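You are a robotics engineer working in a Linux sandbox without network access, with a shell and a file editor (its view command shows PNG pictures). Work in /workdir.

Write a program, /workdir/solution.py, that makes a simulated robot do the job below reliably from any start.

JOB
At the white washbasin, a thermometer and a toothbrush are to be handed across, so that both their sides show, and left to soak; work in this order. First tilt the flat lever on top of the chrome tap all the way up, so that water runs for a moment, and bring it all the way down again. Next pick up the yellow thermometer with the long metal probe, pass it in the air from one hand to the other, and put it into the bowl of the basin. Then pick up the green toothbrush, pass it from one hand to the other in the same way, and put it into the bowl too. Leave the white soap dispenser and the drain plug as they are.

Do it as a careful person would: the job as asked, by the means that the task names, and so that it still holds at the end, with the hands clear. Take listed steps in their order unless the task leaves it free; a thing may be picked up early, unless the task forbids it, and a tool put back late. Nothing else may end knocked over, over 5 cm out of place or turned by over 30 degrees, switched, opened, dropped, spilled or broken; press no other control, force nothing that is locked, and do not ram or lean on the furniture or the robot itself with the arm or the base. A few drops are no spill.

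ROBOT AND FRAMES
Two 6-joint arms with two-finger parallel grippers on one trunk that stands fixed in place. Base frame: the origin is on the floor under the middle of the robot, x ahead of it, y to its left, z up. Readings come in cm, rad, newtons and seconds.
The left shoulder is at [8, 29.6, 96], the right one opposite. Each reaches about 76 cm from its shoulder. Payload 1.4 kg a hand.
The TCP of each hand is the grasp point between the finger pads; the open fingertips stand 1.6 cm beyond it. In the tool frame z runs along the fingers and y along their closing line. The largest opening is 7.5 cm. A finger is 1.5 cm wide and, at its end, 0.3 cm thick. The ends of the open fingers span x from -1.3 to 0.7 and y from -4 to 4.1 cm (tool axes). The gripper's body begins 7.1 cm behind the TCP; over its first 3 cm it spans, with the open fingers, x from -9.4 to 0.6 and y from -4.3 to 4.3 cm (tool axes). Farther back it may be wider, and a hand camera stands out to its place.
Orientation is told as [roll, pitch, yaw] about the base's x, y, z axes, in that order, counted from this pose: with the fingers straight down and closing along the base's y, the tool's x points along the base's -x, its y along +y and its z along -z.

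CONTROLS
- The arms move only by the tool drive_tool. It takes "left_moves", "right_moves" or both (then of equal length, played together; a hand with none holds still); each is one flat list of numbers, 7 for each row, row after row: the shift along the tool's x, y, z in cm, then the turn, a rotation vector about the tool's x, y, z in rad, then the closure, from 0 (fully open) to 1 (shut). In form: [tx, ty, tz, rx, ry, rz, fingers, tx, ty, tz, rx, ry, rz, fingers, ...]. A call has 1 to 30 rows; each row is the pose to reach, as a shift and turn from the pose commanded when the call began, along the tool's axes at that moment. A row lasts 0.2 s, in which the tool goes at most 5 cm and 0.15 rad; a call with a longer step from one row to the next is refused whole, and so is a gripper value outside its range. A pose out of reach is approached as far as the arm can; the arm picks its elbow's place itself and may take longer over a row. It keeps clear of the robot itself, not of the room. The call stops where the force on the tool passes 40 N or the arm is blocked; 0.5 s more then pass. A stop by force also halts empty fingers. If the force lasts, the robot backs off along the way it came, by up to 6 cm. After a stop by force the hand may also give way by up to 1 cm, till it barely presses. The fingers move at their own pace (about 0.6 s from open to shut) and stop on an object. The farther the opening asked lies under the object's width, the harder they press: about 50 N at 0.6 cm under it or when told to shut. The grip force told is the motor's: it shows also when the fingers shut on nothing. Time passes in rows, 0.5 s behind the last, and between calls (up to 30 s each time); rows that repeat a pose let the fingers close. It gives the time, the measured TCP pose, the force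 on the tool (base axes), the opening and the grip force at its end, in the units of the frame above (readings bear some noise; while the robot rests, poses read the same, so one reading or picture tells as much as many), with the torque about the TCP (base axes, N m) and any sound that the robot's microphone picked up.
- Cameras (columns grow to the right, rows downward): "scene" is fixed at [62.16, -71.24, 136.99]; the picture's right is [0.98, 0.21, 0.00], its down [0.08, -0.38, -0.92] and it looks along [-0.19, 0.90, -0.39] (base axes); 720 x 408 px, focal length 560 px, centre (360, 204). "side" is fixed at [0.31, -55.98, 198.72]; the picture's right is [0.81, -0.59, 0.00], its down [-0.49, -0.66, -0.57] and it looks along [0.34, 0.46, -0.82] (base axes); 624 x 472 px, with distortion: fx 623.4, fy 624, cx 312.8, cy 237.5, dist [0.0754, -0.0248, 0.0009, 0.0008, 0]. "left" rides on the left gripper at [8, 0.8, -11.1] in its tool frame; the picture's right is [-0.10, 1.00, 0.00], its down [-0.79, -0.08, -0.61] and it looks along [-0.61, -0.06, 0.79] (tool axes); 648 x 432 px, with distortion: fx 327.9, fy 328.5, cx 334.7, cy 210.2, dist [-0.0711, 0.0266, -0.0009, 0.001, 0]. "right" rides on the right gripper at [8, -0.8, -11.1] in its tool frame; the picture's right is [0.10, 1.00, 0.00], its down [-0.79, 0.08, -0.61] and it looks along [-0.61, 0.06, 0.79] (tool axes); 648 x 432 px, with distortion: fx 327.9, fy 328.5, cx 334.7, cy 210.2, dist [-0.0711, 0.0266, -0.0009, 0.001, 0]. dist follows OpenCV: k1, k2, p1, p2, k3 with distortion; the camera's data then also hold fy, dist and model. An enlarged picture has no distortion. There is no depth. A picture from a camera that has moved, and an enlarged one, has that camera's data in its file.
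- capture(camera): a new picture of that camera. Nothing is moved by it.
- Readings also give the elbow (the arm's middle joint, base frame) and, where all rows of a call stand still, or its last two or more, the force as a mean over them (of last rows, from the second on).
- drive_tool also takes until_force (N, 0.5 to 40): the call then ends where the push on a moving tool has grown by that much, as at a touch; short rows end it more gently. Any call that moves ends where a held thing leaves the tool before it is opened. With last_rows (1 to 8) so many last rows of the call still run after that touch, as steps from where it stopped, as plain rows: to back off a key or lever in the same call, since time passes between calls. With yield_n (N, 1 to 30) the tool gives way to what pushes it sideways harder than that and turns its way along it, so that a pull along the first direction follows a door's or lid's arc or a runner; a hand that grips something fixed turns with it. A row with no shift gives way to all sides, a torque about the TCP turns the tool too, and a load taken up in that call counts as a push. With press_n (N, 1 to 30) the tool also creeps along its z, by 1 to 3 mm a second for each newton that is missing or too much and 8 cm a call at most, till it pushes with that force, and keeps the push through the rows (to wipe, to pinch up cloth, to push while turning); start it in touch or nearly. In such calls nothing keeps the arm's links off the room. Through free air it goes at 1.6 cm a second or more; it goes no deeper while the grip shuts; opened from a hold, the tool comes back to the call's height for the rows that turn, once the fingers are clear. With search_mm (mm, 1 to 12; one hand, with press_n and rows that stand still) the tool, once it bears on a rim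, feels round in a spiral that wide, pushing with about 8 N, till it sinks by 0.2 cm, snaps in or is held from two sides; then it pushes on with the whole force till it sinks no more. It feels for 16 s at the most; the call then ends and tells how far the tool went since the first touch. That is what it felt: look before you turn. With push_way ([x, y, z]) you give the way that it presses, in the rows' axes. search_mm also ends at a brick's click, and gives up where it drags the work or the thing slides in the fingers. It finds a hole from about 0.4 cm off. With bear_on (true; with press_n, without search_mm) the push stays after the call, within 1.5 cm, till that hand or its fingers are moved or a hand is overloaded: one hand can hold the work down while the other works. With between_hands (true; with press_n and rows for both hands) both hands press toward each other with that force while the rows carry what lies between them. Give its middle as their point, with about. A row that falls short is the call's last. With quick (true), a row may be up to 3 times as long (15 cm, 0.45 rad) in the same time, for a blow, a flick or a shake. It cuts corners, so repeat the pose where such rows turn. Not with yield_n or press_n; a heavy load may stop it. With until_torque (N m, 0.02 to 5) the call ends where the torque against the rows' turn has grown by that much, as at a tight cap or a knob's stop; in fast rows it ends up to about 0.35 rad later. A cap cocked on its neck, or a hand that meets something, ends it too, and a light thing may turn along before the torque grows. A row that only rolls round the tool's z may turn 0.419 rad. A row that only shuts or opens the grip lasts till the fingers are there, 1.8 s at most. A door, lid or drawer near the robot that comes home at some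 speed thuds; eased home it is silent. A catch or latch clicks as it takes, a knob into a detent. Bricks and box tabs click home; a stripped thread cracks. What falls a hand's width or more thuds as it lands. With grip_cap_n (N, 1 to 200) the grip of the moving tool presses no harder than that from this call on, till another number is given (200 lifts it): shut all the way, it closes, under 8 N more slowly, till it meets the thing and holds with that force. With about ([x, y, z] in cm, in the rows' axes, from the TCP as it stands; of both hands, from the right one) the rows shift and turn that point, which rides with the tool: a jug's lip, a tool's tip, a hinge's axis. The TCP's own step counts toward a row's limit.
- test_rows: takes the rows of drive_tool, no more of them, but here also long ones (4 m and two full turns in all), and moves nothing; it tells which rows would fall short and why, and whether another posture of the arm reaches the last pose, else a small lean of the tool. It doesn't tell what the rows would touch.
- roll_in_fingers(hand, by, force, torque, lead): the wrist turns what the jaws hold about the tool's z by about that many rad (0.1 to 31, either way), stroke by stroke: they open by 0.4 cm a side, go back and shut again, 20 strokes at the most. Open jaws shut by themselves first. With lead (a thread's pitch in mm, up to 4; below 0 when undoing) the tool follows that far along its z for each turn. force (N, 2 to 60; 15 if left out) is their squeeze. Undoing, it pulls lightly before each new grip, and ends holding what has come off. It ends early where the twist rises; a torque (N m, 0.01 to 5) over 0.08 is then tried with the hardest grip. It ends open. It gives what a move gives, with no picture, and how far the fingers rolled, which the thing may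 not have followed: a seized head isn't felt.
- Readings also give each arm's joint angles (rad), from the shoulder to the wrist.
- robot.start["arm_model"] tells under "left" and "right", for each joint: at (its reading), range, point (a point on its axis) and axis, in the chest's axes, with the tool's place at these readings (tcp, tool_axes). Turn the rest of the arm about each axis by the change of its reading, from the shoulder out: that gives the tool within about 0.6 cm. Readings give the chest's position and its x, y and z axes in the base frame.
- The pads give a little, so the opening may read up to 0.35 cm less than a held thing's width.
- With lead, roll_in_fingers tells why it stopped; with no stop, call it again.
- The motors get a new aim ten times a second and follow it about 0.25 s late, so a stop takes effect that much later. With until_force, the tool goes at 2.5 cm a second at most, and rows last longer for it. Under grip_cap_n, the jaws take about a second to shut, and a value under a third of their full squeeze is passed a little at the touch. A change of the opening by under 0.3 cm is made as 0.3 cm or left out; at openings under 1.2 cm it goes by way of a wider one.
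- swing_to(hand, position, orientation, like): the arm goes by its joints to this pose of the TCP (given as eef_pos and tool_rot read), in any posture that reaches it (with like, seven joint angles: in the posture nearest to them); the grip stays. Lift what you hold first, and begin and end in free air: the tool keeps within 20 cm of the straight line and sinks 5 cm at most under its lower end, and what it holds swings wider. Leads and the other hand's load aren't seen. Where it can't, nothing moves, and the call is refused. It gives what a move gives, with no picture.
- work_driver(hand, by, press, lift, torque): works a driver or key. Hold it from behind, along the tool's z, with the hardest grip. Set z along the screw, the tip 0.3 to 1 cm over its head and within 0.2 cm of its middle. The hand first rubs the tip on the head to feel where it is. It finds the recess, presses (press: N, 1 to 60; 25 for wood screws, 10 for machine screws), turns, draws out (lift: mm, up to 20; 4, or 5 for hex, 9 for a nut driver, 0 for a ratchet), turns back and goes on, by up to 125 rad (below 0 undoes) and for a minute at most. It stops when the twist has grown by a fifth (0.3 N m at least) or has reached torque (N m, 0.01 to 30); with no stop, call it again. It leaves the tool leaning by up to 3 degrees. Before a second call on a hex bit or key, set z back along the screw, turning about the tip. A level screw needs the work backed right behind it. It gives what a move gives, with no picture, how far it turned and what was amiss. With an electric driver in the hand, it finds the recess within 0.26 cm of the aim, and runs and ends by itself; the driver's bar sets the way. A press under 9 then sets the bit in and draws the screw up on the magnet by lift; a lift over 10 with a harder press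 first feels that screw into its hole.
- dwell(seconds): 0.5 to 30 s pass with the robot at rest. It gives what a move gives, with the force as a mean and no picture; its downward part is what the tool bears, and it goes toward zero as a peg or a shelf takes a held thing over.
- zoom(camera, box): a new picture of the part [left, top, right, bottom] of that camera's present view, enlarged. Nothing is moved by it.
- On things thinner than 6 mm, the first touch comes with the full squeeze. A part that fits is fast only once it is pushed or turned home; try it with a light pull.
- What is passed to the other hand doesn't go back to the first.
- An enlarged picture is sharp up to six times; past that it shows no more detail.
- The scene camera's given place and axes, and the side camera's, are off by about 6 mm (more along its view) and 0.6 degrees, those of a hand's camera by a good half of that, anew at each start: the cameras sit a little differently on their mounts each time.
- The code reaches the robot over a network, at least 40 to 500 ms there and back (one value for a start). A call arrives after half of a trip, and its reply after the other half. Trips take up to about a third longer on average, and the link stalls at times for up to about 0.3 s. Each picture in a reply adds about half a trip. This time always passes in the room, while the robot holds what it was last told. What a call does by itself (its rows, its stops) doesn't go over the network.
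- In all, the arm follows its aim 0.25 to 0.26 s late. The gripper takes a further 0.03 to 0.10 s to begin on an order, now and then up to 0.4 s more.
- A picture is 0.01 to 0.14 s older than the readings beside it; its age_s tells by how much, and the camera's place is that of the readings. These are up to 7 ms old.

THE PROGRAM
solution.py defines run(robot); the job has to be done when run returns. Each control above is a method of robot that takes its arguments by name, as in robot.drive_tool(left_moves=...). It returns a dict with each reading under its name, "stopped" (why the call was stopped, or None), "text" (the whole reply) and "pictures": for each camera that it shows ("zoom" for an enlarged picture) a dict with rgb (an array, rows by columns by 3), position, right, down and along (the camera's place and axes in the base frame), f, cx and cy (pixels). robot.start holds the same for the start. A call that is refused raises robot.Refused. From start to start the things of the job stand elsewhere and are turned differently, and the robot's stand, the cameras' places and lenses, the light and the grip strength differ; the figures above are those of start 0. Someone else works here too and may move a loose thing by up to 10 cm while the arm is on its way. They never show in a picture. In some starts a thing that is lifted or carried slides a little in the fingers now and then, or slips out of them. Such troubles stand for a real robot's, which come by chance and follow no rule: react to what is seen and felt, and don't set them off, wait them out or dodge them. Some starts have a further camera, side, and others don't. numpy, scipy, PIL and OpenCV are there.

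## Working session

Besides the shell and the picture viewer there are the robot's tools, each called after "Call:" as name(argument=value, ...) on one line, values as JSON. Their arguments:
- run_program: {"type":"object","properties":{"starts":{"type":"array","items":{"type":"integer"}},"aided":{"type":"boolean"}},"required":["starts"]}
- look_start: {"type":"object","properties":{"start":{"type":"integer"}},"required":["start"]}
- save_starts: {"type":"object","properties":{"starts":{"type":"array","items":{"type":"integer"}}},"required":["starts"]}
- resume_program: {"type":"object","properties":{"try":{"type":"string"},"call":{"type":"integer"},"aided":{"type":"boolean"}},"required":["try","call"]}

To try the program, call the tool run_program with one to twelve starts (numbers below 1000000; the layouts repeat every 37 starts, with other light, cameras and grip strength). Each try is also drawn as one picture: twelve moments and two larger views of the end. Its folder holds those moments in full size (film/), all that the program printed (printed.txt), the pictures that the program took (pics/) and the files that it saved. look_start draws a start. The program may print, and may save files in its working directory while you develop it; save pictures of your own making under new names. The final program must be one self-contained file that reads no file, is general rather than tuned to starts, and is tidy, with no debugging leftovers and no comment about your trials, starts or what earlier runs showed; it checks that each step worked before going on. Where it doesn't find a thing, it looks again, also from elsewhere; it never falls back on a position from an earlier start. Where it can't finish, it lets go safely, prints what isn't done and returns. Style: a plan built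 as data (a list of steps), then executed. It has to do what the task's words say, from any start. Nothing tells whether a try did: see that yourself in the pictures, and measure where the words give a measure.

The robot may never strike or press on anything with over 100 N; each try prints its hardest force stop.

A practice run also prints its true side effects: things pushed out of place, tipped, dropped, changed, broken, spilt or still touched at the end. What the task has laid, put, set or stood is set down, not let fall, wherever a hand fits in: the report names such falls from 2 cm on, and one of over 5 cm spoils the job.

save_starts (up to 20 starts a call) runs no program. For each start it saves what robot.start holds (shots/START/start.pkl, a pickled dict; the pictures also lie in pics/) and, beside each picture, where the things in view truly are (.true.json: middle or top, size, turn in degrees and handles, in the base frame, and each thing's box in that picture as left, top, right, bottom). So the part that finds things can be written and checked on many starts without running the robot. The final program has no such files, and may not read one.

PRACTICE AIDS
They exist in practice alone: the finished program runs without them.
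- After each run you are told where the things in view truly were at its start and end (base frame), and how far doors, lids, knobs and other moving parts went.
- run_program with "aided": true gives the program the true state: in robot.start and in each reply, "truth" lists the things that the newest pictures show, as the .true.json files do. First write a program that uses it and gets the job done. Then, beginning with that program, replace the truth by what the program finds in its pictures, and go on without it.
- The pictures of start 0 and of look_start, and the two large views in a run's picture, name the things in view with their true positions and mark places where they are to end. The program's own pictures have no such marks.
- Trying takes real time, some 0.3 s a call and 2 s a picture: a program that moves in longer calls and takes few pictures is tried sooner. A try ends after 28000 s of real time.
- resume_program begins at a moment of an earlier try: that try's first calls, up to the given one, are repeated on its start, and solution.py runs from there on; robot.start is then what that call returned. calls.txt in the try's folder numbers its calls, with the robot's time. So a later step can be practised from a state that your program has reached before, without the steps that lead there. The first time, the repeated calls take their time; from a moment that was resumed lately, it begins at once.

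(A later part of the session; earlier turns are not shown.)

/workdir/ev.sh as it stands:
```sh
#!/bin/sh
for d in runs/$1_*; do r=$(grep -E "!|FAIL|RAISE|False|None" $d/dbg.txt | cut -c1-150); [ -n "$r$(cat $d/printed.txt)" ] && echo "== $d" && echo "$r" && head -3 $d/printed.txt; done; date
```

Call:
run_program(starts=[252,253,254,255,256,257,258,259,260,261,262,263])

```text
start 252: the program ran to its end; ended at 257 s after 94 calls; force stops 0; side effects: none; picture: runs/023_start252/film.png
truly, at the start (base frame, cm): basin tap lever middle [65.4, 1.8, 100.6], turned to -0.0 degrees (shut 0.0, open 28.0); bath thermometer middle [56.0, 18.1, 86.3], turned 126.0 degrees; washbasin middle [55.2, -8.9, 79.8], turned 45.0 degrees; toothbrush middle [49.3, 15.0, 86.6], turned -53.0 degrees; toilet roll middle [38.9, 28.3, 67.7], turned 45.0 degrees; bath thermometer button middle [60.8, 11.7, 87.3], slid to -0.0 (shut 0.0, open 0.3); washstand upper drawer middle [46.8, -17.2, 67.9], slid to 0.0 (shut 0.0, open 26.0); flush plate small button middle [31.8, 43.7, 103.8], slid to -0.0 (shut 0.0, open 0.3); pop-up plug middle [55.5, -11.0, 77.7], slid to 0.0 (shut 0.0, open 1.4); flush plate large button middle [24.9, 50.5, 103.8], slid to -0.0 (shut 0.0, open 0.3); basin tap collar middle [66.6, 3.0, 98.9], turned to -0.0 degrees (shut -45.0, open 45.0)
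truly, at the end (base frame, cm): basin tap lever middle [65.4, 1.8, 100.6], turned to -0.0 degrees (shut 0.0, open 28.0); bath thermometer middle [50.1, -15.2, 76.8], turned -58.0 degrees; washbasin middle [55.2, -8.9, 79.8], turned 45.0 degrees; toothbrush middle [50.2, -6.2, 76.7], turned -6.0 degrees; flush plate small button middle [31.8, 43.7, 103.8], slid to -0.0 (shut 0.0, open 0.3); toilet roll middle [38.9, 28.3, 67.7], turned 45.0 degrees; flush plate large button middle [24.9, 50.5, 103.8], slid to -0.0 (shut 0.0, open 0.3); bath thermometer button middle [45.8, -8.4, 76.1], slid to -0.0 (shut 0.0, open 0.3); pop-up plug middle [55.5, -11.0, 77.6], slid to 0.01 (shut 0.0, open 1.4); basin tap collar middle [66.6, 3.0, 98.9], turned to 0.2 degrees (shut -45.0, open 45.0); washstand upper drawer middle [46.8, -17.2, 67.9], slid to 0.0 (shut 0.0, open 26.0); white hand soap dispenser pump middle [85.7, -13.0, 102.7], slid to -0.0 (shut 0.0, open 1.4); hand soap dispenser middle [84.8, -12.5, 92.9], turned 45.0 degrees
truly, parts that move: basin tap lever turns from 0 (shut) to 28 (open) degrees: -0 at the start, -0 to 28 on the way, -0 at the end; bath thermometer button slides from 0 (shut) to 3 (open) mm: -0 at the start, -0 to -0 on the way, -0 at the end; washstand upper drawer slides from 0 (shut) to 260 (open) mm: 0 at the start, 0 to 0 on the way, 0 at the end; flush plate small button slides from 0 (shut) to 3 (open) mm: -0 at the start, -0 to -0 on the way, -0 at the end; pop-up plug slides from 0 (shut) to 14 (open) mm: 0 at the start, 0 to 0.1 on the way, 0.1 at the end; flush plate large button slides from 0 (shut) to 3 (open) mm: -0 at the start, -0 to -0 on the way, -0 at the end; basin tap collar turns from -45 (shut) to 45 (open) degrees: -0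 at the start, -0 to 0.2 on the way, 0.2 at the end; white hand soap dispenser pump slides from 0 (shut) to 14 (open) mm: -0 at the start, -0 to -0 on the way, -0 at the end

start 253: the program ran to its end; ended at 267 s after 99 calls; force stops 0; side effects: none; picture: runs/023_start253/film.png
truly, at the start (base frame, cm): basin tap lever middle [65.4, 1.8, 100.6], turned to -0.0 degrees (shut 0.0, open 28.0); bath thermometer middle [53.2, 16.5, 86.4], turned 141.0 degrees; washbasin middle [55.2, -8.9, 79.8], turned 45.0 degrees; toothbrush middle [52.1, 10.8, 86.6], turned 135.0 degrees; toilet roll middle [38.9, 28.3, 67.7], turned 45.0 degrees; bath thermometer button middle [59.5, 11.5, 87.3], slid to -0.0 (shut 0.0, open 0.3); washstand upper drawer middle [46.8, -17.2, 67.9], slid to 0.0 (shut 0.0, open 26.0); flush plate small button middle [31.8, 43.7, 103.8], slid to -0.0 (shut 0.0, open 0.3); pop-up plug middle [55.5, -11.0, 77.7], slid to 0.0 (shut 0.0, open 1.4); flush plate large button middle [24.9, 50.5, 103.8], slid to -0.0 (shut 0.0, open 0.3); basin tap collar middle [66.6, 3.0, 98.9], turned to -0.0 degrees (shut -45.0, open 45.0)
truly, at the end (base frame, cm): basin tap lever middle [65.4, 1.8, 100.6], turned to 0.0 degrees (shut 0.0, open 28.0); bath thermometer middle [48.9, -14.5, 76.8], turned 135.0 degrees; washbasin middle [55.2, -8.9, 79.8], turned 45.0 degrees; toothbrush middle [60.2, -17.5, 77.5], turned -120.0 degrees; flush plate small button middle [31.8, 43.7, 103.8], slid to -0.0 (shut 0.0, open 0.3); toilet roll middle [38.9, 28.3, 67.7], turned 45.0 degrees; bath thermometer button middle [54.5, -20.3, 76.2], slid to -0.0 (shut 0.0, open 0.3); flush plate large button middle [24.9, 50.5, 103.8], slid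 to -0.0 (shut 0.0, open 0.3); pop-up plug middle [55.5, -11.0, 77.4], slid to 0.26 (shut 0.0, open 1.4); basin tap collar middle [66.6, 3.0, 98.9], turned to 0.2 degrees (shut -45.0, open 45.0); washstand upper drawer middle [46.8, -17.2, 67.9], slid to 0.0 (shut 0.0, open 26.0); white hand soap dispenser pump middle [85.2, -12.5, 102.7], slid to -0.0 (shut 0.0, open 1.4); hand soap dispenser middle [84.4, -12.0, 92.9], turned 45.0 degrees
truly, parts that move: basin tap lever turns from 0 (shut) to 28 (open) degrees: -0 at the start, -0 to 28 on the way, 0 at the end; bath thermometer button slides from 0 (shut) to 3 (open) mm: -0 at the start, -0 to -0 on the way, -0 at the end; washstand upper drawer slides from 0 (shut) to 260 (open) mm: 0 at the start, 0 to 0 on the way, 0 at the end; flush plate small button slides from 0 (shut) to 3 (open) mm: -0 at the start, -0 to -0 on the way, -0 at the end; pop-up plug slides from 0 (shut) to 14 (open) mm: 0 at the start, 0 to 2.6 on the way, 2.6 at the end; flush plate large button slides from 0 (shut) to 3 (open) mm: -0 at the start, -0 to -0 on the way, -0 at the end; basin tap collar turns from -45 (shut) to 45 (open) degrees: -0 at the start, -0 to 0.2 on the way, 0.2 at the end; white hand soap dispenser pump slides from 0 (shut) to 14 (open) mm: -0 at the start, -0 to -0 on the way, -0 at the end

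start 254: the program ran to its end; ended at 242 s after 92 calls; force stops 0; side effects: none; picture: runs/023_start254/film.png
truly, at the start (base frame, cm): basin tap lever middle [65.4, 1.8, 100.6], turned to -0.0 degrees (shut 0.0, open 28.0); bath thermometer middle [53.5, 19.9, 86.3], turned 125.0 degrees; washbasin middle [55.2, -8.9, 79.8], turned 45.0 degrees; toothbrush middle [53.8, 9.2, 86.6], turned 135.0 degrees; bath thermometer button middle [58.1, 13.3, 87.3], slid to -0.0 (shut 0.0, open 0.3); toilet roll middle [38.9, 28.3, 67.7], turned 45.0 degrees; washstand upper drawer middle [46.8, -17.2, 67.9], slid to 0.0 (shut 0.0, open 26.0); pop-up plug middle [55.5, -11.0, 77.7], slid to 0.0 (shut 0.0, open 1.4); flush plate large button middle [24.9, 50.5, 103.8], slid to -0.0 (shut 0.0, open 0.3); basin tap collar middle [66.6, 3.0, 98.9], turned to -0.0 degrees (shut -45.0, open 45.0)
truly, at the end (base frame, cm): basin tap lever middle [65.4, 1.8, 100.6], turned to -0.0 degrees (shut 0.0, open 28.0); bath thermometer middle [49.9, -16.1, 76.8], turned 148.0 degrees; washbasin middle [55.2, -8.9, 79.8], turned 45.0 degrees; toothbrush middle [45.9, -4.1, 77.4], turned -152.0 degrees; flush plate small button middle [31.8, 43.7, 103.8], slid to -0.0 (shut 0.0, open 0.3); flush plate large button middle [24.9, 50.5, 103.8], slid to -0.0 (shut 0.0, open 0.3); pop-up plug middle [55.5, -11.0, 77.6], slid to 0.0 (shut 0.0, open 1.4); basin tap collar middle [66.6, 3.0, 98.9], turned to 0.1 degrees (shut -45.0, open 45.0); washstand upper drawer middle [46.8, -17.2, 67.9], slid to 0.0 (shut 0.0, open 26.0); white hand soap dispenser pump middle [86.9, -14.3, 102.7], slid to -0.0 (shut 0.0, open 1.4)
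truly, parts that move: basin tap lever turns from 0 (shut) to 28 (open) degrees: -0 at the start, -0 to 28 on the way, -0 at the end; bath thermometer button slides from 0 (shut) to 3 (open) mm: -0 at the start, -0 to -0 on the way, -0 at the end; washstand upper drawer slides from 0 (shut) to 260 (open) mm: 0 at the start, 0 to 0 on the way, 0 at the end; pop-up plug slides from 0 (shut) to 14 (open) mm: 0 at the start, 0 to 0 on the way, 0 at the end; flush plate large button slides from 0 (shut) to 3 (open) mm: -0 at the start, -0 to -0 on the way, -0 at the end; basin tap collar turns from -45 (shut) to 45 (open) degrees: -0 at the start, -0 to 0.1 on the way, 0.1 at the end; flush plate small button slides from 0 (shut) to 3 (open) mm: -0 at the start, -0 to -0 on the way, -0 at the end; white hand soap dispenser pump slides from 0 (shut) to 14 (open) mm: -0 at the start, -0 to -0 on the way, -0 at the end

start 255: the program ran to its end; ended at 253 s after 93 calls; force stops 0; side effects: none; picture: runs/023_start255/film.png
truly, at the start (base frame, cm): basin tap lever middle [65.4, 1.8, 100.6], turned to -0.0 degrees (shut 0.0, open 28.0); bath thermometer middle [59.0, 13.1, 86.3], turned -54.0 degrees; washbasin middle [55.2, -8.9, 79.8], turned 45.0 degrees; toothbrush middle [52.2, 11.3, 86.6], turned -44.0 degrees; bath thermometer button middle [54.3, 19.7, 87.2], slid to -0.0 (shut 0.0, open 0.3); toilet roll middle [38.9, 28.3, 67.7], turned 45.0 degrees; washstand upper drawer middle [46.8, -17.2, 67.9], slid to 0.0 (shut 0.0, open 26.0); pop-up plug middle [55.5, -11.0, 77.7], slid to 0.0 (shut 0.0, open 1.4); flush plate small button middle [31.8, 43.7, 103.8], slid to -0.0 (shut 0.0, open 0.3); flush plate large button middle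 [24.9, 50.5, 103.8], slid to -0.0 (shut 0.0, open 0.3); basin tap collar middle [66.6, 3.0, 98.9], turned to -0.0 degrees (shut -45.0, open 45.0)
truly, at the end (base frame, cm): basin tap lever middle [65.4, 1.8, 100.6], turned to 0.0 degrees (shut 0.0, open 28.0); bath thermometer middle [49.9, -14.9, 76.7], turned -56.0 degrees; washbasin middle [55.2, -8.9, 79.8], turned 45.0 degrees; toothbrush middle [49.1, -4.4, 76.9], turned 0.0 degrees; flush plate small button middle [31.8, 43.7, 103.8], slid to -0.0 (shut 0.0, open 0.3); toilet roll middle [38.9, 28.3, 67.7], turned 45.0 degrees; flush plate large button middle [24.9, 50.5, 103.8], slid to -0.0 (shut 0.0, open 0.3); bath thermometer button middle [45.4, -8.2, 76.1], slid to -0.0 (shut 0.0, open 0.3); pop-up plug middle [55.5, -11.0, 77.6], slid to 0.01 (shut 0.0, open 1.4); basin tap collar middle [66.6, 3.0, 98.9], turned to 0.2 degrees (shut -45.0, open 45.0); washstand upper drawer middle [46.8, -17.2, 67.9], slid to 0.0 (shut 0.0, open 26.0); white hand soap dispenser pump middle [87.3, -15.0, 102.7], slid to -0.0 (shut 0.0, open 1.4)
truly, parts that move: basin tap lever turns from 0 (shut) to 28 (open) degrees: -0 at the start, -0 to 28 on the way, 0 at the end; bath thermometer button slides from 0 (shut) to 3 (open) mm: -0 at the start, -0 to -0 on the way, -0 at the end; washstand upper drawer slides from 0 (shut) to 260 (open) mm: 0 at the start, 0 to 0 on the way, 0 at the end; pop-up plug slides from 0 (shut) to 14 (open) mm: 0 at the start, 0 to 0.1 on the way, 0.1 at the end; flush plate small button slides from 0 (shut) to 3 (open) mm: -0 at the start, -0 to -0 on the way, -0 at the end; flush plate large button slides from 0 (shut) to 3 (open) mm: -0 at the start, -0 to -0 on the way, -0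 at the end; basin tap collar turns from -45 (shut) to 45 (open) degrees: -0 at the start, -0 to 0.2 on the way, 0.2 at the end; white hand soap dispenser pump slides from 0 (shut) to 14 (open) mm: -0 at the start, -0 to -0 on the way, -0 at the end

start 256: the program ran to its end; ended at 238 s after 92 calls; force stops 0; side effects: none; picture: runs/023_start256/film.png
truly, at the start (base frame, cm): basin tap lever middle [65.4, 1.8, 100.6], turned to -0.0 degrees (shut 0.0, open 28.0); bath thermometer middle [54.6, 14.8, 86.4], turned -49.0 degrees; washbasin middle [55.2, -8.9, 79.8], turned 45.0 degrees; toothbrush middle [50.9, 12.5, 86.6], turned -44.0 degrees; bath thermometer button middle [49.3, 20.9, 87.3], slid to -0.0 (shut 0.0, open 0.3); toilet roll middle [38.9, 28.3, 67.7], turned 45.0 degrees; washstand upper drawer middle [46.8, -17.2, 67.9], slid to 0.0 (shut 0.0, open 26.0); flush plate small button middle [31.8, 43.7, 103.8], slid to -0.0 (shut 0.0, open 0.3); pop-up plug middle [55.5, -11.0, 77.7], slid to 0.0 (shut 0.0, open 1.4); flush plate large button middle [24.9, 50.5, 103.8], slid to -0.0 (shut 0.0, open 0.3); basin tap collar middle [66.6, 3.0, 98.9], turned to -0.0 degrees (shut -45.0, open 45.0)
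truly, at the end (base frame, cm): basin tap lever middle [65.4, 1.8, 100.6], turned to 0.0 degrees (shut 0.0, open 28.0); bath thermometer middle [51.3, -16.2, 76.8], turned -43.0 degrees; washbasin middle [55.2, -8.9, 79.8], turned 45.0 degrees; toothbrush middle [50.4, -5.7, 76.8], turned -3.0 degrees; flush plate small button middle [31.8, 43.7, 103.8], slid to -0.0 (shut 0.0, open 0.3); toilet roll middle [38.9, 28.3, 67.7], turned 45.0 degrees; flush plate large button middle [24.9, 50.5, 103.8], slid to -0.0 (shut 0.0, open 0.3); bath thermometer button middle [45.4, -10.7, 76.2], slid to -0.0 (shut 0.0, open 0.3); pop-up plug middle [55.5, -11.0, 77.6], slid to 0.01 (shut 0.0, open 1.4); basin tap collar middle [66.6, 3.0, 98.9], turned to 0.2 degrees (shut -45.0, open 45.0); washstand upper drawer middle [46.8, -17.2, 67.9], slid to 0.0 (shut 0.0, open 26.0); white hand soap dispenser pump middle [87.3, -15.0, 102.7], slid to -0.0 (shut 0.0, open 1.4)
truly, parts that move: basin tap lever turns from 0 (shut) to 28 (open) degrees: -0 at the start, -0 to 28 on the way, 0 at the end; bath thermometer button slides from 0 (shut) to 3 (open) mm: -0 at the start, -0 to -0 on the way, -0 at the end; washstand upper drawer slides from 0 (shut) to 260 (open) mm: 0 at the start, 0 to 0 on the way, 0 at the end; flush plate small button slides from 0 (shut) to 3 (open) mm: -0 at the start, -0 to -0 on the way, -0 at the end; pop-up plug slides from 0 (shut) to 14 (open) mm: 0 at the start, 0 to 0.1 on the way, 0.1 at the end; flush plate large button slides from 0 (shut) to 3 (open) mm: -0 at the start, -0 to -0 on the way, -0 at the end; basin tap collar turns from -45 (shut) to 45 (open) degrees: -0 at the start, -0 to 0.2 on the way, 0.2 at the end; white hand soap dispenser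 pump slides from 0 (shut) to 14 (open) mm: -0 at the start, -0 to -0 on the way, -0 at the end

start 257: the program ran to its end; ended at 249 s after 89 calls; force stops 0; side effects: none; picture: runs/023_start257/film.png
truly, at the start (base frame, cm): basin tap lever middle [68.9, -1.8, 100.6], turned to -0.0 degrees (shut 0.0, open 28.0); bath thermometer middle [61.6, 12.1, 86.3], turned 119.0 degrees; washbasin middle [58.8, -12.4, 79.8], turned 45.0 degrees; toothbrush middle [54.4, 10.5, 86.6], turned 135.0 degrees; toilet roll middle [42.4, 24.7, 67.7], turned 45.0 degrees; flush plate small button middle [35.3, 40.1, 103.8], slid to -0.0 (shut 0.0, open 0.3); washstand upper drawer middle [50.3, -20.8, 67.9], slid to 0.0 (shut 0.0, open 26.0); pop-up plug middle [59.0, -14.5, 77.7], slid to 0.0 (shut 0.0, open 1.4); flush plate large button middle [28.5, 47.0, 103.8], slid to -0.0 (shut 0.0, open 0.3); bath thermometer button middle [65.6, 5.1, 87.3], slid to -0.0 (shut 0.0, open 0.3); basin tap collar middle [70.1, -0.6, 98.9], turned to -0.0 degrees (shut -45.0, open 45.0)
truly, at the end (base frame, cm): basin tap lever middle [68.9, -1.8, 100.6], turned to 0.0 degrees (shut 0.0, open 28.0); bath thermometer middle [53.3, -18.4, 76.7], turned 142.0 degrees; washbasin middle [58.8, -12.4, 79.8], turned 45.0 degrees; toothbrush middle [52.6, -20.6, 76.7], turned 137.0 degrees; flush plate small button middle [35.3, 40.1, 103.8], slid to -0.0 (shut 0.0, open 0.3); toilet roll middle [42.4, 24.7, 67.7], turned 45.0 degrees; flush plate large button middle [28.5, 47.0, 103.8], slid to -0.0 (shut 0.0, open 0.3); pop-up plug middle [59.0, -14.5, 77.6], slid to 0.01 (shut 0.0, open 1.4); bath thermometer button middle [59.6, -23.5, 76.2], slid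 to -0.0 (shut 0.0, open 0.3); basin tap collar middle [70.1, -0.6, 98.9], turned to -0.0 degrees (shut -45.0, open 45.0); washstand upper drawer middle [50.3, -20.8, 67.9], slid to 0.0 (shut 0.0, open 26.0); white hand soap dispenser pump middle [87.3, -13.0, 102.7], slid to -0.0 (shut 0.0, open 1.4); hand soap dispenser middle [86.6, -12.4, 92.9], turned 45.0 degrees
truly, parts that move: basin tap lever turns from 0 (shut) to 28 (open) degrees: -0 at the start, -0 to 28 on the way, 0 at the end; flush plate small button slides from 0 (shut) to 3 (open) mm: -0 at the start, -0 to -0 on the way, -0 at the end; washstand upper drawer slides from 0 (shut) to 260 (open) mm: 0 at the start, 0 to 0 on the way, 0 at the end; pop-up plug slides from 0 (shut) to 14 (open) mm: 0 at the start, 0 to 0.1 on the way, 0.1 at the end; flush plate large button slides from 0 (shut) to 3 (open) mm: -0 at the start, -0 to -0 on the way, -0 at the end; bath thermometer button slides from 0 (shut) to 3 (open) mm: -0 at the start, -0 to -0 on the way, -0 at the end; basin tap collar turns from -45 (shut) to 45 (open) degrees: -0 at the start, -0 to 0.2 on the way, -0 at the end; white hand soap dispenser pump slides from 0 (shut) to 14 (open) mm: -0 at the start, -0 to -0 on the way, -0 at the end

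start 258: the program ran to its end; ended at 241 s after 90 calls; force stops 0; side effects: none; picture: runs/023_start258/film.png
truly, at the start (base frame, cm): basin tap lever middle [65.4, 1.8, 100.6], turned to -0.0 degrees (shut 0.0, open 28.0); bath thermometer middle [56.9, 13.8, 86.3], turned 135.0 degrees; washbasin middle [55.2, -8.9, 79.8], turned 45.0 degrees; toothbrush middle [56.2, 8.6, 86.6], turned 136.0 degrees; toilet roll middle [38.9, 28.3, 67.7], turned 45.0 degrees; washstand upper drawer middle [46.8, -17.2, 67.9], slid to 0.0 (shut 0.0, open 26.0); pop-up plug middle [55.5, -11.0, 77.7], slid to 0.0 (shut 0.0, open 1.4); flush plate small button middle [31.8, 43.7, 103.8], slid to -0.0 (shut 0.0, open 0.3); bath thermometer button middle [62.6, 8.2, 87.3], slid to -0.0 (shut 0.0, open 0.3); flush plate large button middle [24.9, 50.5, 103.8], slid to -0.0 (shut 0.0, open 0.3); basin tap collar middle [66.6, 3.0, 98.9], turned to -0.0 degrees (shut -45.0, open 45.0)
truly, at the end (base frame, cm): basin tap lever middle [65.4, 1.8, 100.6], turned to 0.0 degrees (shut 0.0, open 28.0); bath thermometer middle [48.6, -14.5, 76.8], turned 135.0 degrees; washbasin middle [55.2, -8.9, 79.8], turned 45.0 degrees; toothbrush middle [44.8, -2.7, 77.6], turned -151.0 degrees; flush plate small button middle [31.8, 43.7, 103.8], slid to -0.0 (shut 0.0, open 0.3); toilet roll middle [38.9, 28.3, 67.7], turned 45.0 degrees; flush plate large button middle [24.9, 50.5, 103.8], slid to -0.0 (shut 0.0, open 0.3); bath thermometer button middle [54.2, -20.2, 76.2], slid to -0.0 (shut 0.0, open 0.3); pop-up plug middle [55.5, -11.0, 77.6], slid to 0.0 (shut 0.0, open 1.4); basin tap collar middle [66.6, 3.0, 98.9], turned to 0.2 degrees (shut -45.0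, open 45.0); washstand upper drawer middle [46.8, -17.2, 67.9], slid to 0.0 (shut 0.0, open 26.0); white hand soap dispenser pump middle [86.6, -14.0, 102.7], slid to -0.0 (shut 0.0, open 1.4)
truly, parts that move: basin tap lever turns from 0 (shut) to 28 (open) degrees: -0 at the start, -0 to 28 on the way, 0 at the end; washstand upper drawer slides from 0 (shut) to 260 (open) mm: 0 at the start, 0 to 0 on the way, 0 at the end; pop-up plug slides from 0 (shut) to 14 (open) mm: 0 at the start, 0 to 0 on the way, 0 at the end; flush plate small button slides from 0 (shut) to 3 (open) mm: -0 at the start, -0 to -0 on the way, -0 at the end; bath thermometer button slides from 0 (shut) to 3 (open) mm: -0 at the start, -0 to -0 on the way, -0 at the end; flush plate large button slides from 0 (shut) to 3 (open) mm: -0 at the start, -0 to -0 on the way, -0 at the end; basin tap collar turns from -45 (shut) to 45 (open) degrees: -0 at the start, -0 to 0.2 on the way, 0.2 at the end; white hand soap dispenser pump slides from 0 (shut) to 14 (open) mm: -0 at the start, -0 to -0 on the way, -0 at the end

start 259: the program ran to its end; ended at 273 s after 91 calls; force stops 0; side effects: none; picture: runs/023_start259/film.png
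truly, at the start (base frame, cm): basin tap lever middle [68.9, -1.8, 100.6], turned to -0.0 degrees (shut 0.0, open 28.0); bath thermometer middle [59.5, 14.1, 86.3], turned 120.0 degrees; washbasin middle [58.8, -12.4, 79.8], turned 45.0 degrees; toothbrush middle [43.9, 8.5, 86.6], turned -138.0 degrees; toilet roll middle [42.4, 24.7, 67.7], turned 45.0 degrees; flush plate small button middle [35.3, 40.1, 103.8], slid to -0.0 (shut 0.0, open 0.3); washstand upper drawer middle [50.3, -20.8, 67.9], slid to 0.0 (shut 0.0, open 26.0); pop-up plug middle [59.0, -14.5, 77.7], slid to 0.0 (shut 0.0, open 1.4); bath thermometer button middle [63.4, 7.1, 87.3], slid to -0.0 (shut 0.0, open 0.3); flush plate large button middle [28.5, 47.0, 103.8], slid to -0.0 (shut 0.0, open 0.3); basin tap collar middle [70.1, -0.6, 98.9], turned to -0.0 degrees (shut -45.0, open 45.0)
truly, at the end (base frame, cm): basin tap lever middle [68.9, -1.8, 100.6], turned to 0.0 degrees (shut 0.0, open 28.0); bath thermometer middle [53.9, -19.1, 76.7], turned 146.0 degrees; washbasin middle [58.8, -12.4, 79.8], turned 45.0 degrees; toothbrush middle [50.7, -19.8, 77.0], turned 131.0 degrees; flush plate small button middle [35.3, 40.1, 103.8], slid to -0.0 (shut 0.0, open 0.3); toilet roll middle [42.4, 24.7, 67.7], turned 45.0 degrees; flush plate large button middle [28.5, 47.0, 103.8], slid to -0.0 (shut 0.0, open 0.3); pop-up plug middle [59.0, -14.5, 77.6], slid to 0.01 (shut 0.0, open 1.4); bath thermometer button middle [60.6, -23.6, 76.2], slid to -0.0 (shut 0.0, open 0.3); basin tap collar middle [70.1, -0.6, 98.9], turned to 0.1 degrees (shut -45.0, open 45.0); washstand upper drawer middle [50.3, -20.8, 67.9], slid to 0.0 (shut 0.0, open 26.0); white hand soap dispenser pump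 middle [85.3, -12.5, 102.7], slid to -0.0 (shut 0.0, open 1.4); hand soap dispenser middle [84.5, -12.1, 92.9], turned 45.0 degrees
truly, parts that move: basin tap lever turns from 0 (shut) to 28 (open) degrees: -0 at the start, -0 to 28 on the way, 0 at the end; flush plate small button slides from 0 (shut) to 3 (open) mm: -0 at the start, -0 to -0 on the way, -0 at the end; washstand upper drawer slides from 0 (shut) to 260 (open) mm: 0 at the start, 0 to 0 on the way, 0 at the end; pop-up plug slides from 0 (shut) to 14 (open) mm: 0 at the start, 0 to 0.1 on the way, 0.1 at the end; bath thermometer button slides from 0 (shut) to 3 (open) mm: -0 at the start, -0 to -0 on the way, -0 at the end; flush plate large button slides from 0 (shut) to 3 (open) mm: -0 at the start, -0 to -0 on the way, -0 at the end; basin tap collar turns from -45 (shut) to 45 (open) degrees: -0 at the start, -0 to 0.1 on the way, 0.1 at the end; white hand soap dispenser pump slides from 0 (shut) to 14 (open) mm: -0 at the start, -0 to -0 on the way, -0 at the end

start 260: the program ran to its end; ended at 260 s after 101 calls; force stops 0; side effects: none; picture: runs/023_start260/film.png
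truly, at the start (base frame, cm): basin tap lever middle [65.4, 1.8, 100.6], turned to -0.0 degrees (shut 0.0, open 28.0); bath thermometer middle [58.4, 13.8, 86.3], turned 129.0 degrees; washbasin middle [55.2, -8.9, 79.8], turned 45.0 degrees; toothbrush middle [53.2, 9.7, 86.6], turned 135.0 degrees; toilet roll middle [38.9, 28.3, 67.7], turned 45.0 degrees; washstand upper drawer middle [46.8, -17.2, 67.9], slid to 0.0 (shut 0.0, open 26.0); flush plate small button middle [31.8, 43.7, 103.8], slid to -0.0 (shut 0.0, open 0.3); pop-up plug middle [55.5, -11.0, 77.7], slid to 0.0 (shut 0.0, open 1.4); bath thermometer button middle [63.5, 7.6, 87.3], slid to -0.0 (shut 0.0, open 0.3); flush plate large button middle [24.9, 50.5, 103.8], slid to -0.0 (shut 0.0, open 0.3); basin tap collar middle [66.6, 3.0, 98.9], turned to -0.0 degrees (shut -45.0, open 45.0)
truly, at the end (base frame, cm): basin tap lever middle [65.4, 1.8, 100.6], turned to 0.0 degrees (shut 0.0, open 28.0); bath thermometer middle [48.9, -14.9, 76.8], turned 135.0 degrees; washbasin middle [55.2, -8.9, 79.8], turned 45.0 degrees; toothbrush middle [46.2, -3.8, 77.5], turned -150.0 degrees; flush plate small button middle [31.8, 43.7, 103.8], slid to -0.0 (shut 0.0, open 0.3); toilet roll middle [38.9, 28.3, 67.7], turned 45.0 degrees; flush plate large button middle [24.9, 50.5, 103.8], slid to -0.0 (shut 0.0, open 0.3); bath thermometer button middle [54.5, -20.6, 76.3], slid to -0.0 (shut 0.0, open 0.3); pop-up plug middle [55.5, -11.0, 77.6], slid to 0.0 (shut 0.0, open 1.4); basin tap collar middle [66.6, 3.0, 98.9], turned to 0.1 degrees (shut -45.0, open 45.0); washstand upper drawer middle [46.8, -17.2, 67.9], slid to 0.0 (shut 0.0, open 26.0); white hand soap dispenser pump middle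 [86.3, -13.7, 102.7], slid to -0.0 (shut 0.0, open 1.4)
truly, parts that move: basin tap lever turns from 0 (shut) to 28 (open) degrees: -0 at the start, -0 to 28 on the way, 0 at the end; washstand upper drawer slides from 0 (shut) to 260 (open) mm: 0 at the start, 0 to 0 on the way, 0 at the end; flush plate small button slides from 0 (shut) to 3 (open) mm: -0 at the start, -0 to -0 on the way, -0 at the end; pop-up plug slides from 0 (shut) to 14 (open) mm: 0 at the start, 0 to 0 on the way, 0 at the end; bath thermometer button slides from 0 (shut) to 3 (open) mm: -0 at the start, -0 to -0 on the way, -0 at the end; flush plate large button slides from 0 (shut) to 3 (open) mm: -0 at the start, -0 to -0 on the way, -0 at the end; basin tap collar turns from -45 (shut) to 45 (open) degrees: -0 at the start, -0 to 0.1 on the way, 0.1 at the end; white hand soap dispenser pump slides from 0 (shut) to 14 (open) mm: -0 at the start, -0 to -0 on the way, -0 at the end

start 261: the program ran to its end; ended at 246 s after 96 calls; force stops 0; side effects: none; picture: runs/023_start261/film.png
truly, at the start (base frame, cm): basin tap lever middle [65.4, 1.8, 100.6], turned to -0.0 degrees (shut 0.0, open 28.0); bath thermometer middle [58.0, 13.4, 86.3], turned 143.0 degrees; washbasin middle [55.2, -8.9, 79.8], turned 45.0 degrees; toothbrush middle [47.7, 15.2, 86.6], turned 135.0 degrees; toilet roll middle [38.9, 28.3, 67.7], turned 45.0 degrees; washstand upper drawer middle [46.8, -17.2, 67.9], slid to 0.0 (shut 0.0, open 26.0); pop-up plug middle [55.5, -11.0, 77.7], slid to 0.0 (shut 0.0, open 1.4); bath thermometer button middle [64.5, 8.5, 87.2], slid to -0.0 (shut 0.0, open 0.3); flush plate large button middle [24.9, 50.5, 103.8], slid to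 -0.0 (shut 0.0, open 0.3); basin tap collar middle [66.6, 3.0, 98.9], turned to -0.0 degrees (shut -45.0, open 45.0)
truly, at the end (base frame, cm): basin tap lever middle [65.4, 1.8, 100.6], turned to 0.0 degrees (shut 0.0, open 28.0); bath thermometer middle [48.8, -14.3, 76.8], turned 135.0 degrees; washbasin middle [55.2, -8.9, 79.8], turned 45.0 degrees; toothbrush middle [46.0, -3.9, 77.4], turned -152.0 degrees; flush plate small button middle [31.8, 43.7, 103.8], slid to -0.0 (shut 0.0, open 0.3); toilet roll middle [38.9, 28.3, 67.7], turned 45.0 degrees; flush plate large button middle [24.9, 50.5, 103.8], slid to -0.0 (shut 0.0, open 0.3); bath thermometer button middle [54.4, -20.1, 76.2], slid to -0.0 (shut 0.0, open 0.3); pop-up plug middle [55.5, -11.0, 77.6], slid to 0.0 (shut 0.0, open 1.4); basin tap collar middle [66.6, 3.0, 98.9], turned to 0.1 degrees (shut -45.0, open 45.0); washstand upper drawer middle [46.8, -17.2, 67.9], slid to 0.0 (shut 0.0, open 26.0); white hand soap dispenser pump middle [80.8, -8.0, 102.7], slid to -0.0 (shut 0.0, open 1.4); hand soap dispenser middle [80.0, -7.6, 92.9], turned 45.0 degrees
truly, parts that move: basin tap lever turns from 0 (shut) to 28 (open) degrees: -0 at the start, -0 to 28 on the way, 0 at the end; washstand upper drawer slides from 0 (shut) to 260 (open) mm: 0 at the start, 0 to 0 on the way, 0 at the end; pop-up plug slides from 0 (shut) to 14 (open) mm: 0 at the start, 0 to 0 on the way, 0 at the end; bath thermometer button slides from 0 (shut) to 3 (open) mm: -0 at the start, -0 to -0 on the way, -0 at the end; flush plate large button slides from 0 (shut) to 3 (open) mm: -0 at the start, -0 to -0 on the way, -0 at the end; basin tap collar turns from -45 (shut) to 45 (open) degrees: -0 at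 the start, -0 to 0.1 on the way, 0.1 at the end; white hand soap dispenser pump slides from 0 (shut) to 14 (open) mm: -0 at the start, -0 to -0 on the way, -0 at the end; flush plate small button slides from 0 (shut) to 3 (open) mm: -0 at the start, -0 to -0 on the way, -0 at the end

start 262: the program ran to its end; ended at 246 s after 90 calls; force stops 0; side effects: none; picture: runs/023_start262/film.png
truly, at the start (base frame, cm): basin tap lever middle [65.4, 1.8, 100.6], turned to -0.0 degrees (shut 0.0, open 28.0); bath thermometer middle [59.5, 12.7, 86.3], turned 135.0 degrees; washbasin middle [55.2, -8.9, 79.8], turned 45.0 degrees; toothbrush middle [55.8, 8.5, 86.6], turned 141.0 degrees; toilet roll middle [38.9, 28.3, 67.7], turned 45.0 degrees; washstand upper drawer middle [46.8, -17.2, 67.9], slid to 0.0 (shut 0.0, open 26.0); pop-up plug middle [55.5, -11.0, 77.7], slid to 0.0 (shut 0.0, open 1.4); flush plate small button middle [31.8, 43.7, 103.8], slid to -0.0 (shut 0.0, open 0.3); bath thermometer button middle [65.2, 7.1, 87.3], slid to -0.0 (shut 0.0, open 0.3); flush plate large button middle [24.9, 50.5, 103.8], slid to -0.0 (shut 0.0, open 0.3); basin tap collar middle [66.6, 3.0, 98.9], turned to -0.0 degrees (shut -45.0, open 45.0)
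truly, at the end (base frame, cm): basin tap lever middle [65.4, 1.8, 100.6], turned to -0.0 degrees (shut 0.0, open 28.0); bath thermometer middle [48.9, -14.7, 76.8], turned 134.0 degrees; washbasin middle [55.2, -8.9, 79.8], turned 45.0 degrees; toothbrush middle [46.4, -3.9, 77.2], turned -166.0 degrees; flush plate small button middle [31.8, 43.7, 103.8], slid to -0.0 (shut 0.0, open 0.3); flush plate large button middle [24.9, 50.5, 103.8], slid to -0.0 (shut 0.0, open 0.3); pop-up plug middle [55.5, -11.0, 77.6], slid to 0.0 (shut 0.0, open 1.4); basin tap collar middle [66.6, 3.0, 98.9], turned to 0.1 degrees (shut -45.0, open 45.0); washstand upper drawer middle [46.8, -17.2, 67.9], slid to 0.0 (shut 0.0, open 26.0); white hand soap dispenser pump middle [87.2, -14.8, 102.7], slid to -0.0 (shut 0.0, open 1.4)
truly, parts that move: basin tap lever turns from 0 (shut) to 28 (open) degrees: -0 at the start, -0 to 28 on the way, -0 at the end; washstand upper drawer slides from 0 (shut) to 260 (open) mm: 0 at the start, 0 to 0 on the way, 0 at the end; pop-up plug slides from 0 (shut) to 14 (open) mm: 0 at the start, 0 to 0 on the way, 0 at the end; flush plate small button slides from 0 (shut) to 3 (open) mm: -0 at the start, -0 to -0 on the way, -0 at the end; bath thermometer button slides from 0 (shut) to 3 (open) mm: -0 at the start, -0 to -0 on the way, -0 at the end; flush plate large button slides from 0 (shut) to 3 (open) mm: -0 at the start, -0 to -0 on the way, -0 at the end; basin tap collar turns from -45 (shut) to 45 (open) degrees: -0 at the start, -0 to 0.2 on the way, 0.1 at the end; white hand soap dispenser pump slides from 0 (shut) to 14 (open) mm: -0 at the start, -0 to -0 on the way, -0 at the end

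start 263: the program ran to its end; ended at 187 s after 70 calls; force stops 0; side effects: toothbrush green was dragged, not carried; picture: runs/023_start263/film.png
truly, at the start (base frame, cm): basin tap lever middle [65.4, 1.8, 100.6], turned to -0.0 degrees (shut 0.0, open 28.0); bath thermometer middle [55.9, 14.8, 86.3], turned 135.0 degrees; washbasin middle [55.2, -8.9, 79.8], turned 45.0 degrees; toothbrush middle [52.5, 10.4, 86.6], turned 135.0 degrees; toilet roll middle [38.9, 28.3, 67.7], turned 45.0 degrees; washstand upper drawer middle [46.8, -17.2, 67.9], slid to 0.0 (shut 0.0, open 26.0); pop-up plug middle [55.5, -11.0, 77.7], slid to 0.0 (shut 0.0, open 1.4); flush plate large button middle [24.9, 50.5, 103.8], slid to -0.0 (shut 0.0, open 0.3); basin tap collar middle [66.6, 3.0, 98.9], turned to -0.0 degrees (shut -45.0, open 45.0)
truly, at the end (base frame, cm): basin tap lever middle [65.4, 1.8, 100.6], turned to 0.0 degrees (shut 0.0, open 28.0); bath thermometer middle [48.9, -14.4, 76.8], turned 135.0 degrees; washbasin middle [55.2, -8.9, 79.8], turned 45.0 degrees; toothbrush middle [58.0, 18.1, 86.1], turned 141.0 degrees; flush plate small button middle [31.8, 43.7, 103.8], slid to -0.0 (shut 0.0, open 0.3); flush plate large button middle [24.9, 50.5, 103.8], slid to -0.0 (shut 0.0, open 0.3); pop-up plug middle [55.5, -11.0, 77.6], slid to 0.0 (shut 0.0, open 1.4); basin tap collar middle [66.6, 3.0, 98.9], turned to 0.2 degrees (shut -45.0, open 45.0); washstand upper drawer middle [46.8, -17.2, 67.9], slid to 0.0 (shut 0.0, open 26.0); white hand soap dispenser pump middle [85.6, -13.0, 102.7], slid to -0.0 (shut 0.0, open 1.4); hand soap dispenser middle [84.8, -12.4, 92.9], turned 45.0 degrees
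truly, parts that move: basin tap lever turns from 0 (shut) to 28 (open) degrees: -0 at the start, -0 to 28 on the way, 0 at the end; washstand upper drawer slides from 0 (shut) to 260 (open) mm: 0 at the start, 0 to 0 on the way, 0 at the end; pop-up plug slides from 0 (shut) to 14 (open) mm: 0 at the start, 0 to 0 on the way, 0 at the end; flush plate large button slides from 0 (shut) to 3 (open) mm: -0 at the start, -0 to -0 on the way, -0 at the end; basin tap collar turns from -45 (shut) to 45 (open) degrees: -0 at the start, -0 to 0.2 on the way, 0.2 at the end; bath thermometer button slides from 0 (shut) to 3 (open) mm: -0 at the start, -0 to -0 on the way, -0 at the end; flush plate small button slides from 0 (shut) to 3 (open) mm: -0 at the start, -0 to -0 on the way, -0 at the end; white hand soap dispenser pump slides from 0 (shut) to 14 (open) mm: -0 at the start, -0 to -0 on the way, -0 at the end
Not done: handing the toothbrush across into the bowl, taking the hands away (no hand can get at the toothbrush).
```

```bash
cd /workdir; ./ev.sh 023 | uniq -c | cut -c1-170; sed -n '/STEP look_over/,$p' runs/023_start263/dbg.txt | cut -c1-170 | head -100
```

```text
      1 == runs/023_start253
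      1     settle right [1.56] False
      1 == runs/023_start255
      1    ! 55 None ['heard: click']
      1 == runs/023_start258
      1    ! 52 None ['heard: click']
      1 == runs/023_start263
      1   close_in left False
      1   plan_pick 1.4s None
      1   plan_pick 1.6s None
      1   RAISED Setback('no hand can get at the toothbrush') 
      1   plan_pick 1.6s None
      1   plan_pick 1.4s None
      1   RAISED Setback('no hand can get at the toothbrush') 
      1   plan_pick 1.5s None
      1   plan_pick 1.7s None
      1   RAISED Setback('no hand can get at the toothbrush') 
      2   plan_pick 1.0s None
      1   RAISED Setback('no hand can get at the toothbrush') 
      1   plan_pick 1.5s None
      1   plan_pick 1.6s None
      1   RAISED Setback('no hand can get at the toothbrush') 
      1 Not done: handing the toothbrush across into the bowl, taking the hands away (no hand can get at the toothbrush).
      1 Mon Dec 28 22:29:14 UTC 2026
STEP look_over call 13 t 42.8
  grip 15 right 7.5 -> 7.48 0.1 at [-33.13   0.01 106.16] moved [-0.08 -0.03  0.31] F [ 2.7 -1.5  1.5]
  look 16 right 12346 54 at [-32.97   0.13 106.06] step [-0.07  0.11  0.18] [-0.2  0.1 -0. ]
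    spot thermometer [ 1.1 10.9 86.3] 88 v2.6 
    spot toothbrush [-4.2 12.4 86.2] 87 v3.3 
  look 18 left 0235 40 at [-9.18 35.51 95.85] step [ 0.67 -0.17 -0.14] [-1.4  0.8 -1. ]
    spot toothbrush [-4.6 11.9 86.3] 90 v3.9 
  look 20 left 0123 33 at [-4.93 22.05 96.21] step [0.11 0.04 0.11] [ 0.3  0.5 -0.2]
    spot thermometer [ 0.9 10.7 86.4] 90 v4.3 
    spot toothbrush [-4.6 12.  86.3] 90 v5.6 
STEP pick_up thermometer call 20 t 59.0
  plan_pick 1.0s ('[2.5 0.2 1.4] x[ 0.84 -0.1  -0.53] z[-0.54 -0.16 -0.82]', np.float64(4.2))
  look 22 left 023 30 at [-0.55 16.56 92.89] step [ 0.02 -0.25 -0.26] [ 0.3  0.2 -0.1]
    spot thermometer [ 0.8 11.  86.4] 90 v6.5 
    spot toothbrush [-4.7 12.5 86.3] 90 v6.1 
    settle left [0.17, 0.22, 0.12] True
  look 26 left 023 30 at [ 0.16 15.27 90.1 ] step [0.1  0.03 0.09] [-0.1 -0.1  0.2]
    spot thermometer [ 0.8 11.  86.4] 90 v8.2 
    spot toothbrush [-4.8 12.5 86.3] 90 v7.3 
  close_in left True
  grip 29 left 1.9 -> 2.61 49.6 at [ 0.58 13.51 87.55] moved [-0. -0. -0.] F [-0.7  2.3  4. ]
  take_up left True
  look 31 left 023 34 at [-1.5  13.81 90.27] step [ 0.05  0.06 -0.05] [-0.1 -0.2  0.1]
    fit hand 0.95 [ 0.06  0.09 -0.21] [ 7.  1. -1.] 
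STEP pass_across thermometer call 31 t 77.3
  plan_pass 0.3s [-23.7   9.7  93. ] x[-0.96  0.18  0.2 ] z[-0.21 -0.97 -0.12]
  look 34 left 0467 38 at [-23.91   9.76  92.41] step [0.09 0.03 0.01] [-0.2  0.2  0.1]
    fit hand 1.00 [0.18 0.05 0.04] [-1. -1.  1.] 
  look 36 right 12467 44 at [-28.76   3.36  92.17] step [-0.09  0.05 -0.05] [0.6 1.3 0.3]
    fit offer 1.00 [-0.11 -0.2  -0.51] [-0.  2. -1.] 
    settle right [0.15] True
  look 38 right  0 at [-25.78   4.14  91.56] step [0. 0. 0.] [0. 0. 0.]
    fit offer 0.89 [-0.07 -0.11 -0.46] [-0.  1. -1.] 
    settle right [0.05] True
  look 40 right  0 at [-22.38   5.43  91.32] step [0. 0. 0.] [0. 0. 0.]
    fit offer 0.89 [-0.52 -0.02  0.13] [ 0.  1. -1.] 
  grip 41 right 1.9 -> 2.64 50.8 at [-22.38   5.44  91.18] moved [ 0.    0.01 -0.14] F [-2.2  0.9  1.1]
  grip 42 left 5.1 -> 5.12 0.1 at [-23.92   9.76  92.41] moved [ 0.   -0.01  0.14] F [-0.6 -1.1  1.4]
  grip 44 right 0 -> 2.62 50.5 at [-22.35   5.42  91.14] moved [-0.01  0.01 -0.08] F [-1.1  0.9  2.5]
STEP lay_in_bowl thermometer call 44 t 112.2
  grip 46 left 7.5 -> 7.5 0.0 at [-9.15 34.96 96.04] moved [0.01 0.   0.09] F [ 2.  -2.   0.7]
  look 47 right 0467 40 at [-22.46   5.23  91.25] step [-0.11  0.12 -0.18] [ 0.3 -0.2 -0. ]
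    fit hand 1.00 [0.08 0.09 0.03] [ 3. -0. -1.] 
  plan_lay 5.3s [-25.   -5.1  76.6] x[ 0.    1.   -0.02] z[0.   0.02 1.  ]
  look 49 right 02 10 at [-26.17  -6.62  82.16] step [-0.17 -0.58  0.24] [-0.2 -0.1 -0. ]
    fit hand 1.00 [-0.02 -0.06  0.04] [-1.  0.  0.] 
    settle right [0.65, 0.5, 0.34] True
  grip 54 right 4.0 -> 4.04 0.0 at [-24.91  -6.61  78.97] moved [-0.02  0.03 -0.08] F [-0.1 -0.7  1.2]
  look 56 right 02 13 at [-25.32  -4.13  85.08] step [ 0.04 -0.08 -0.05] [-0.1  0.2  0. ]
    spot thermometer [-24.8  -5.   77. ] 90 v9.5 
STEP pick_up toothbrush call 56 t 144.3
  grip 58 right 7.5 -> 7.5 0.0 at [-33.02  -0.02 105.92] moved [0.04 0.07 0.  ] F [ 2.  -0.8  0.8]
  plan_pick 1.5s ('[3.4 0.  1.1] x[ 0.84 -0.   -0.54] z[-0.54 -0.   -0.84]', np.float64(3.2))
  look 60 left 023 32 at [-4.82 18.8  92.33] step [-0.21 -0.01  0.2 ] [ 0.2 -0.2  0.1]
    spot thermometer [-24.9  -5.1  77.1] 90 v10.2 
    spot toothbrush [ 4.7 14.1 86.3] 96 v0.1 
  close_in left False
  plan_pick 1.4s None
  grip 62 left 7.5 -> 7.5 0.1 at [-9.17 35.29 96.04] moved [-0.    0.18 -0.02] F [ 1.3 -1.6  0.6]
  plan_pick 1.6s None
  RAISED Setback('no hand can get at the toothbrush') 
STEP make_safe call 62 t 166.2
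STEP pick_up toothbrush call 62 t 166.2
  look 64 right 123456 54 at [-33.36  -0.03 106.05] step [ 0.12 -0.17 -0.18] [-0.2 -0.3  0.1]
    spot toothbrush [ 5.3 14.  86.2] -85 v0.1 
  plan_pick 1.6s None
  plan_pick 1.4s None
  RAISED Setback('no hand can get at the toothbrush') 
STEP make_safe call 64 t 169.2
STEP pick_up toothbrush call 64 t 169.2
  look 66 right 123456 62 at [-33.04  -0.06 105.94] step [0.04 0.06 0.02] [ 0.  -0.1 -0.1]
    spot toothbrush [ 5.3 14.1 86.2] 94 v0.0 
  plan_pick 1.5s None
  plan_pick 1.7s None
  RAISED Setback('no hand can get at the toothbrush') 
STEP make_safe call 66 t 175.2
STEP pick_up toothbrush call 66 t 175.2
  look 68 right 12456 56 at [-33.07   0.11 105.82] step [0.   0.08 0.06] [ 0.1 -0.1  0. ]
    spot toothbrush [ 5.2 13.9 86.2] -85 v0.1 
  plan_pick 1.0s None
  plan_pick 1.0s None
  RAISED Setback('no hand can get at the toothbrush') 
STEP make_safe call 68 t 181.7
STEP pick_up toothbrush call 68 t 181.7
  look 70 right 123456 62 at [-33.03   0.05 105.91] step [-0.03  0.04  0.02] [-0.2 -0.2 -0.1]
    spot toothbrush [ 5.2 13.8 86.2] -84 v0.0 
  plan_pick 1.5s None
  plan_pick 1.6s None
  RAISED Setback('no hand can get at the toothbrush') 
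STEP make_safe call 70 t 186.5
END 70 186.5
```

```bash
cd /workdir && sed -n '/STEP lay_in_bowl toothbrush/,$p' runs/023_start253/dbg.txt | cut -c1-170 | head -40
```

```text
STEP lay_in_bowl toothbrush call 80 t 209.8
  grip 82 left 7.5 -> 7.5 0.1 at [-8.94 35.11 96.02] moved [0.08 0.05 0.06] F [ 1.7 -2.2 -0.1]
  look 83 right 012467 40 at [-18.88   5.12  91.43] step [-0.49 -0.17 -0.25] [-0.7 -1.   0.4]
    fit hand 0.72 [ 0.05 -0.   -0.02] [ 0.  2. -0.] 
  plan_lay 4.9s [-16.6  -8.6  77.1] x[-0.87 -0.5   0.04] z[0.03 0.02 1.  ]
  look 86 right 02 15 at [-16.28  -7.21  80.94] step [ 1.27  0.89 -0.02] [ 0.3 -0.6 -0.2]
    fit hand 0.91 [-0.13  0.01 -0.01] [-1.  0. -0.] 
    spot thermometer [-24.5  -4.6  76.9] 91 v10.5 
    settle right [1.56] False
  look 88 right  0 at [-15.3   -7.49  81.12] step [0. 0. 0.] [0. 0. 0.]
    fit hand 0.92 [ 0.1  -0.   -0.02] [-3.  0.  0.] 
  plan_lay 4.4s [-16.3  -9.3  77.3] x[-0.97 -0.26  0.  ] z[0. 0. 1.]
  look 90 right 0235 34 at [-14.84  -8.49  81.33] step [ 0.21  0.14 -0.12] [0.2 0.1 0.6]
    fit hand 0.91 [-0.07  0.    0.  ] [ 0.  1. -0.] 
    settle right [0.48, 0.63, 0.07] True
  grip 95 right 2.6 -> 2.58 0.1 at [-14.23  -9.04  78.5 ] moved [-0.1  -0.07 -0.08] F [-2.2  1.3  1. ]
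  look 97 right 0245 34 at [-16.63  -9.75  84.37] step [-0.21 -0.2   0.12] [-0.   0.1  0.2]
    spot toothbrush [-15.6  -8.8  77.4] -165 v12.5 
STEP stand_back call 97 t 258.2
  grip 99 right 7.5 -> 7.45 0.1 at [-33.27   0.18 105.86] moved [-0.01  0.12  0.07] F [ 3.1 -1.7  2. ]
END 99 266.8
```

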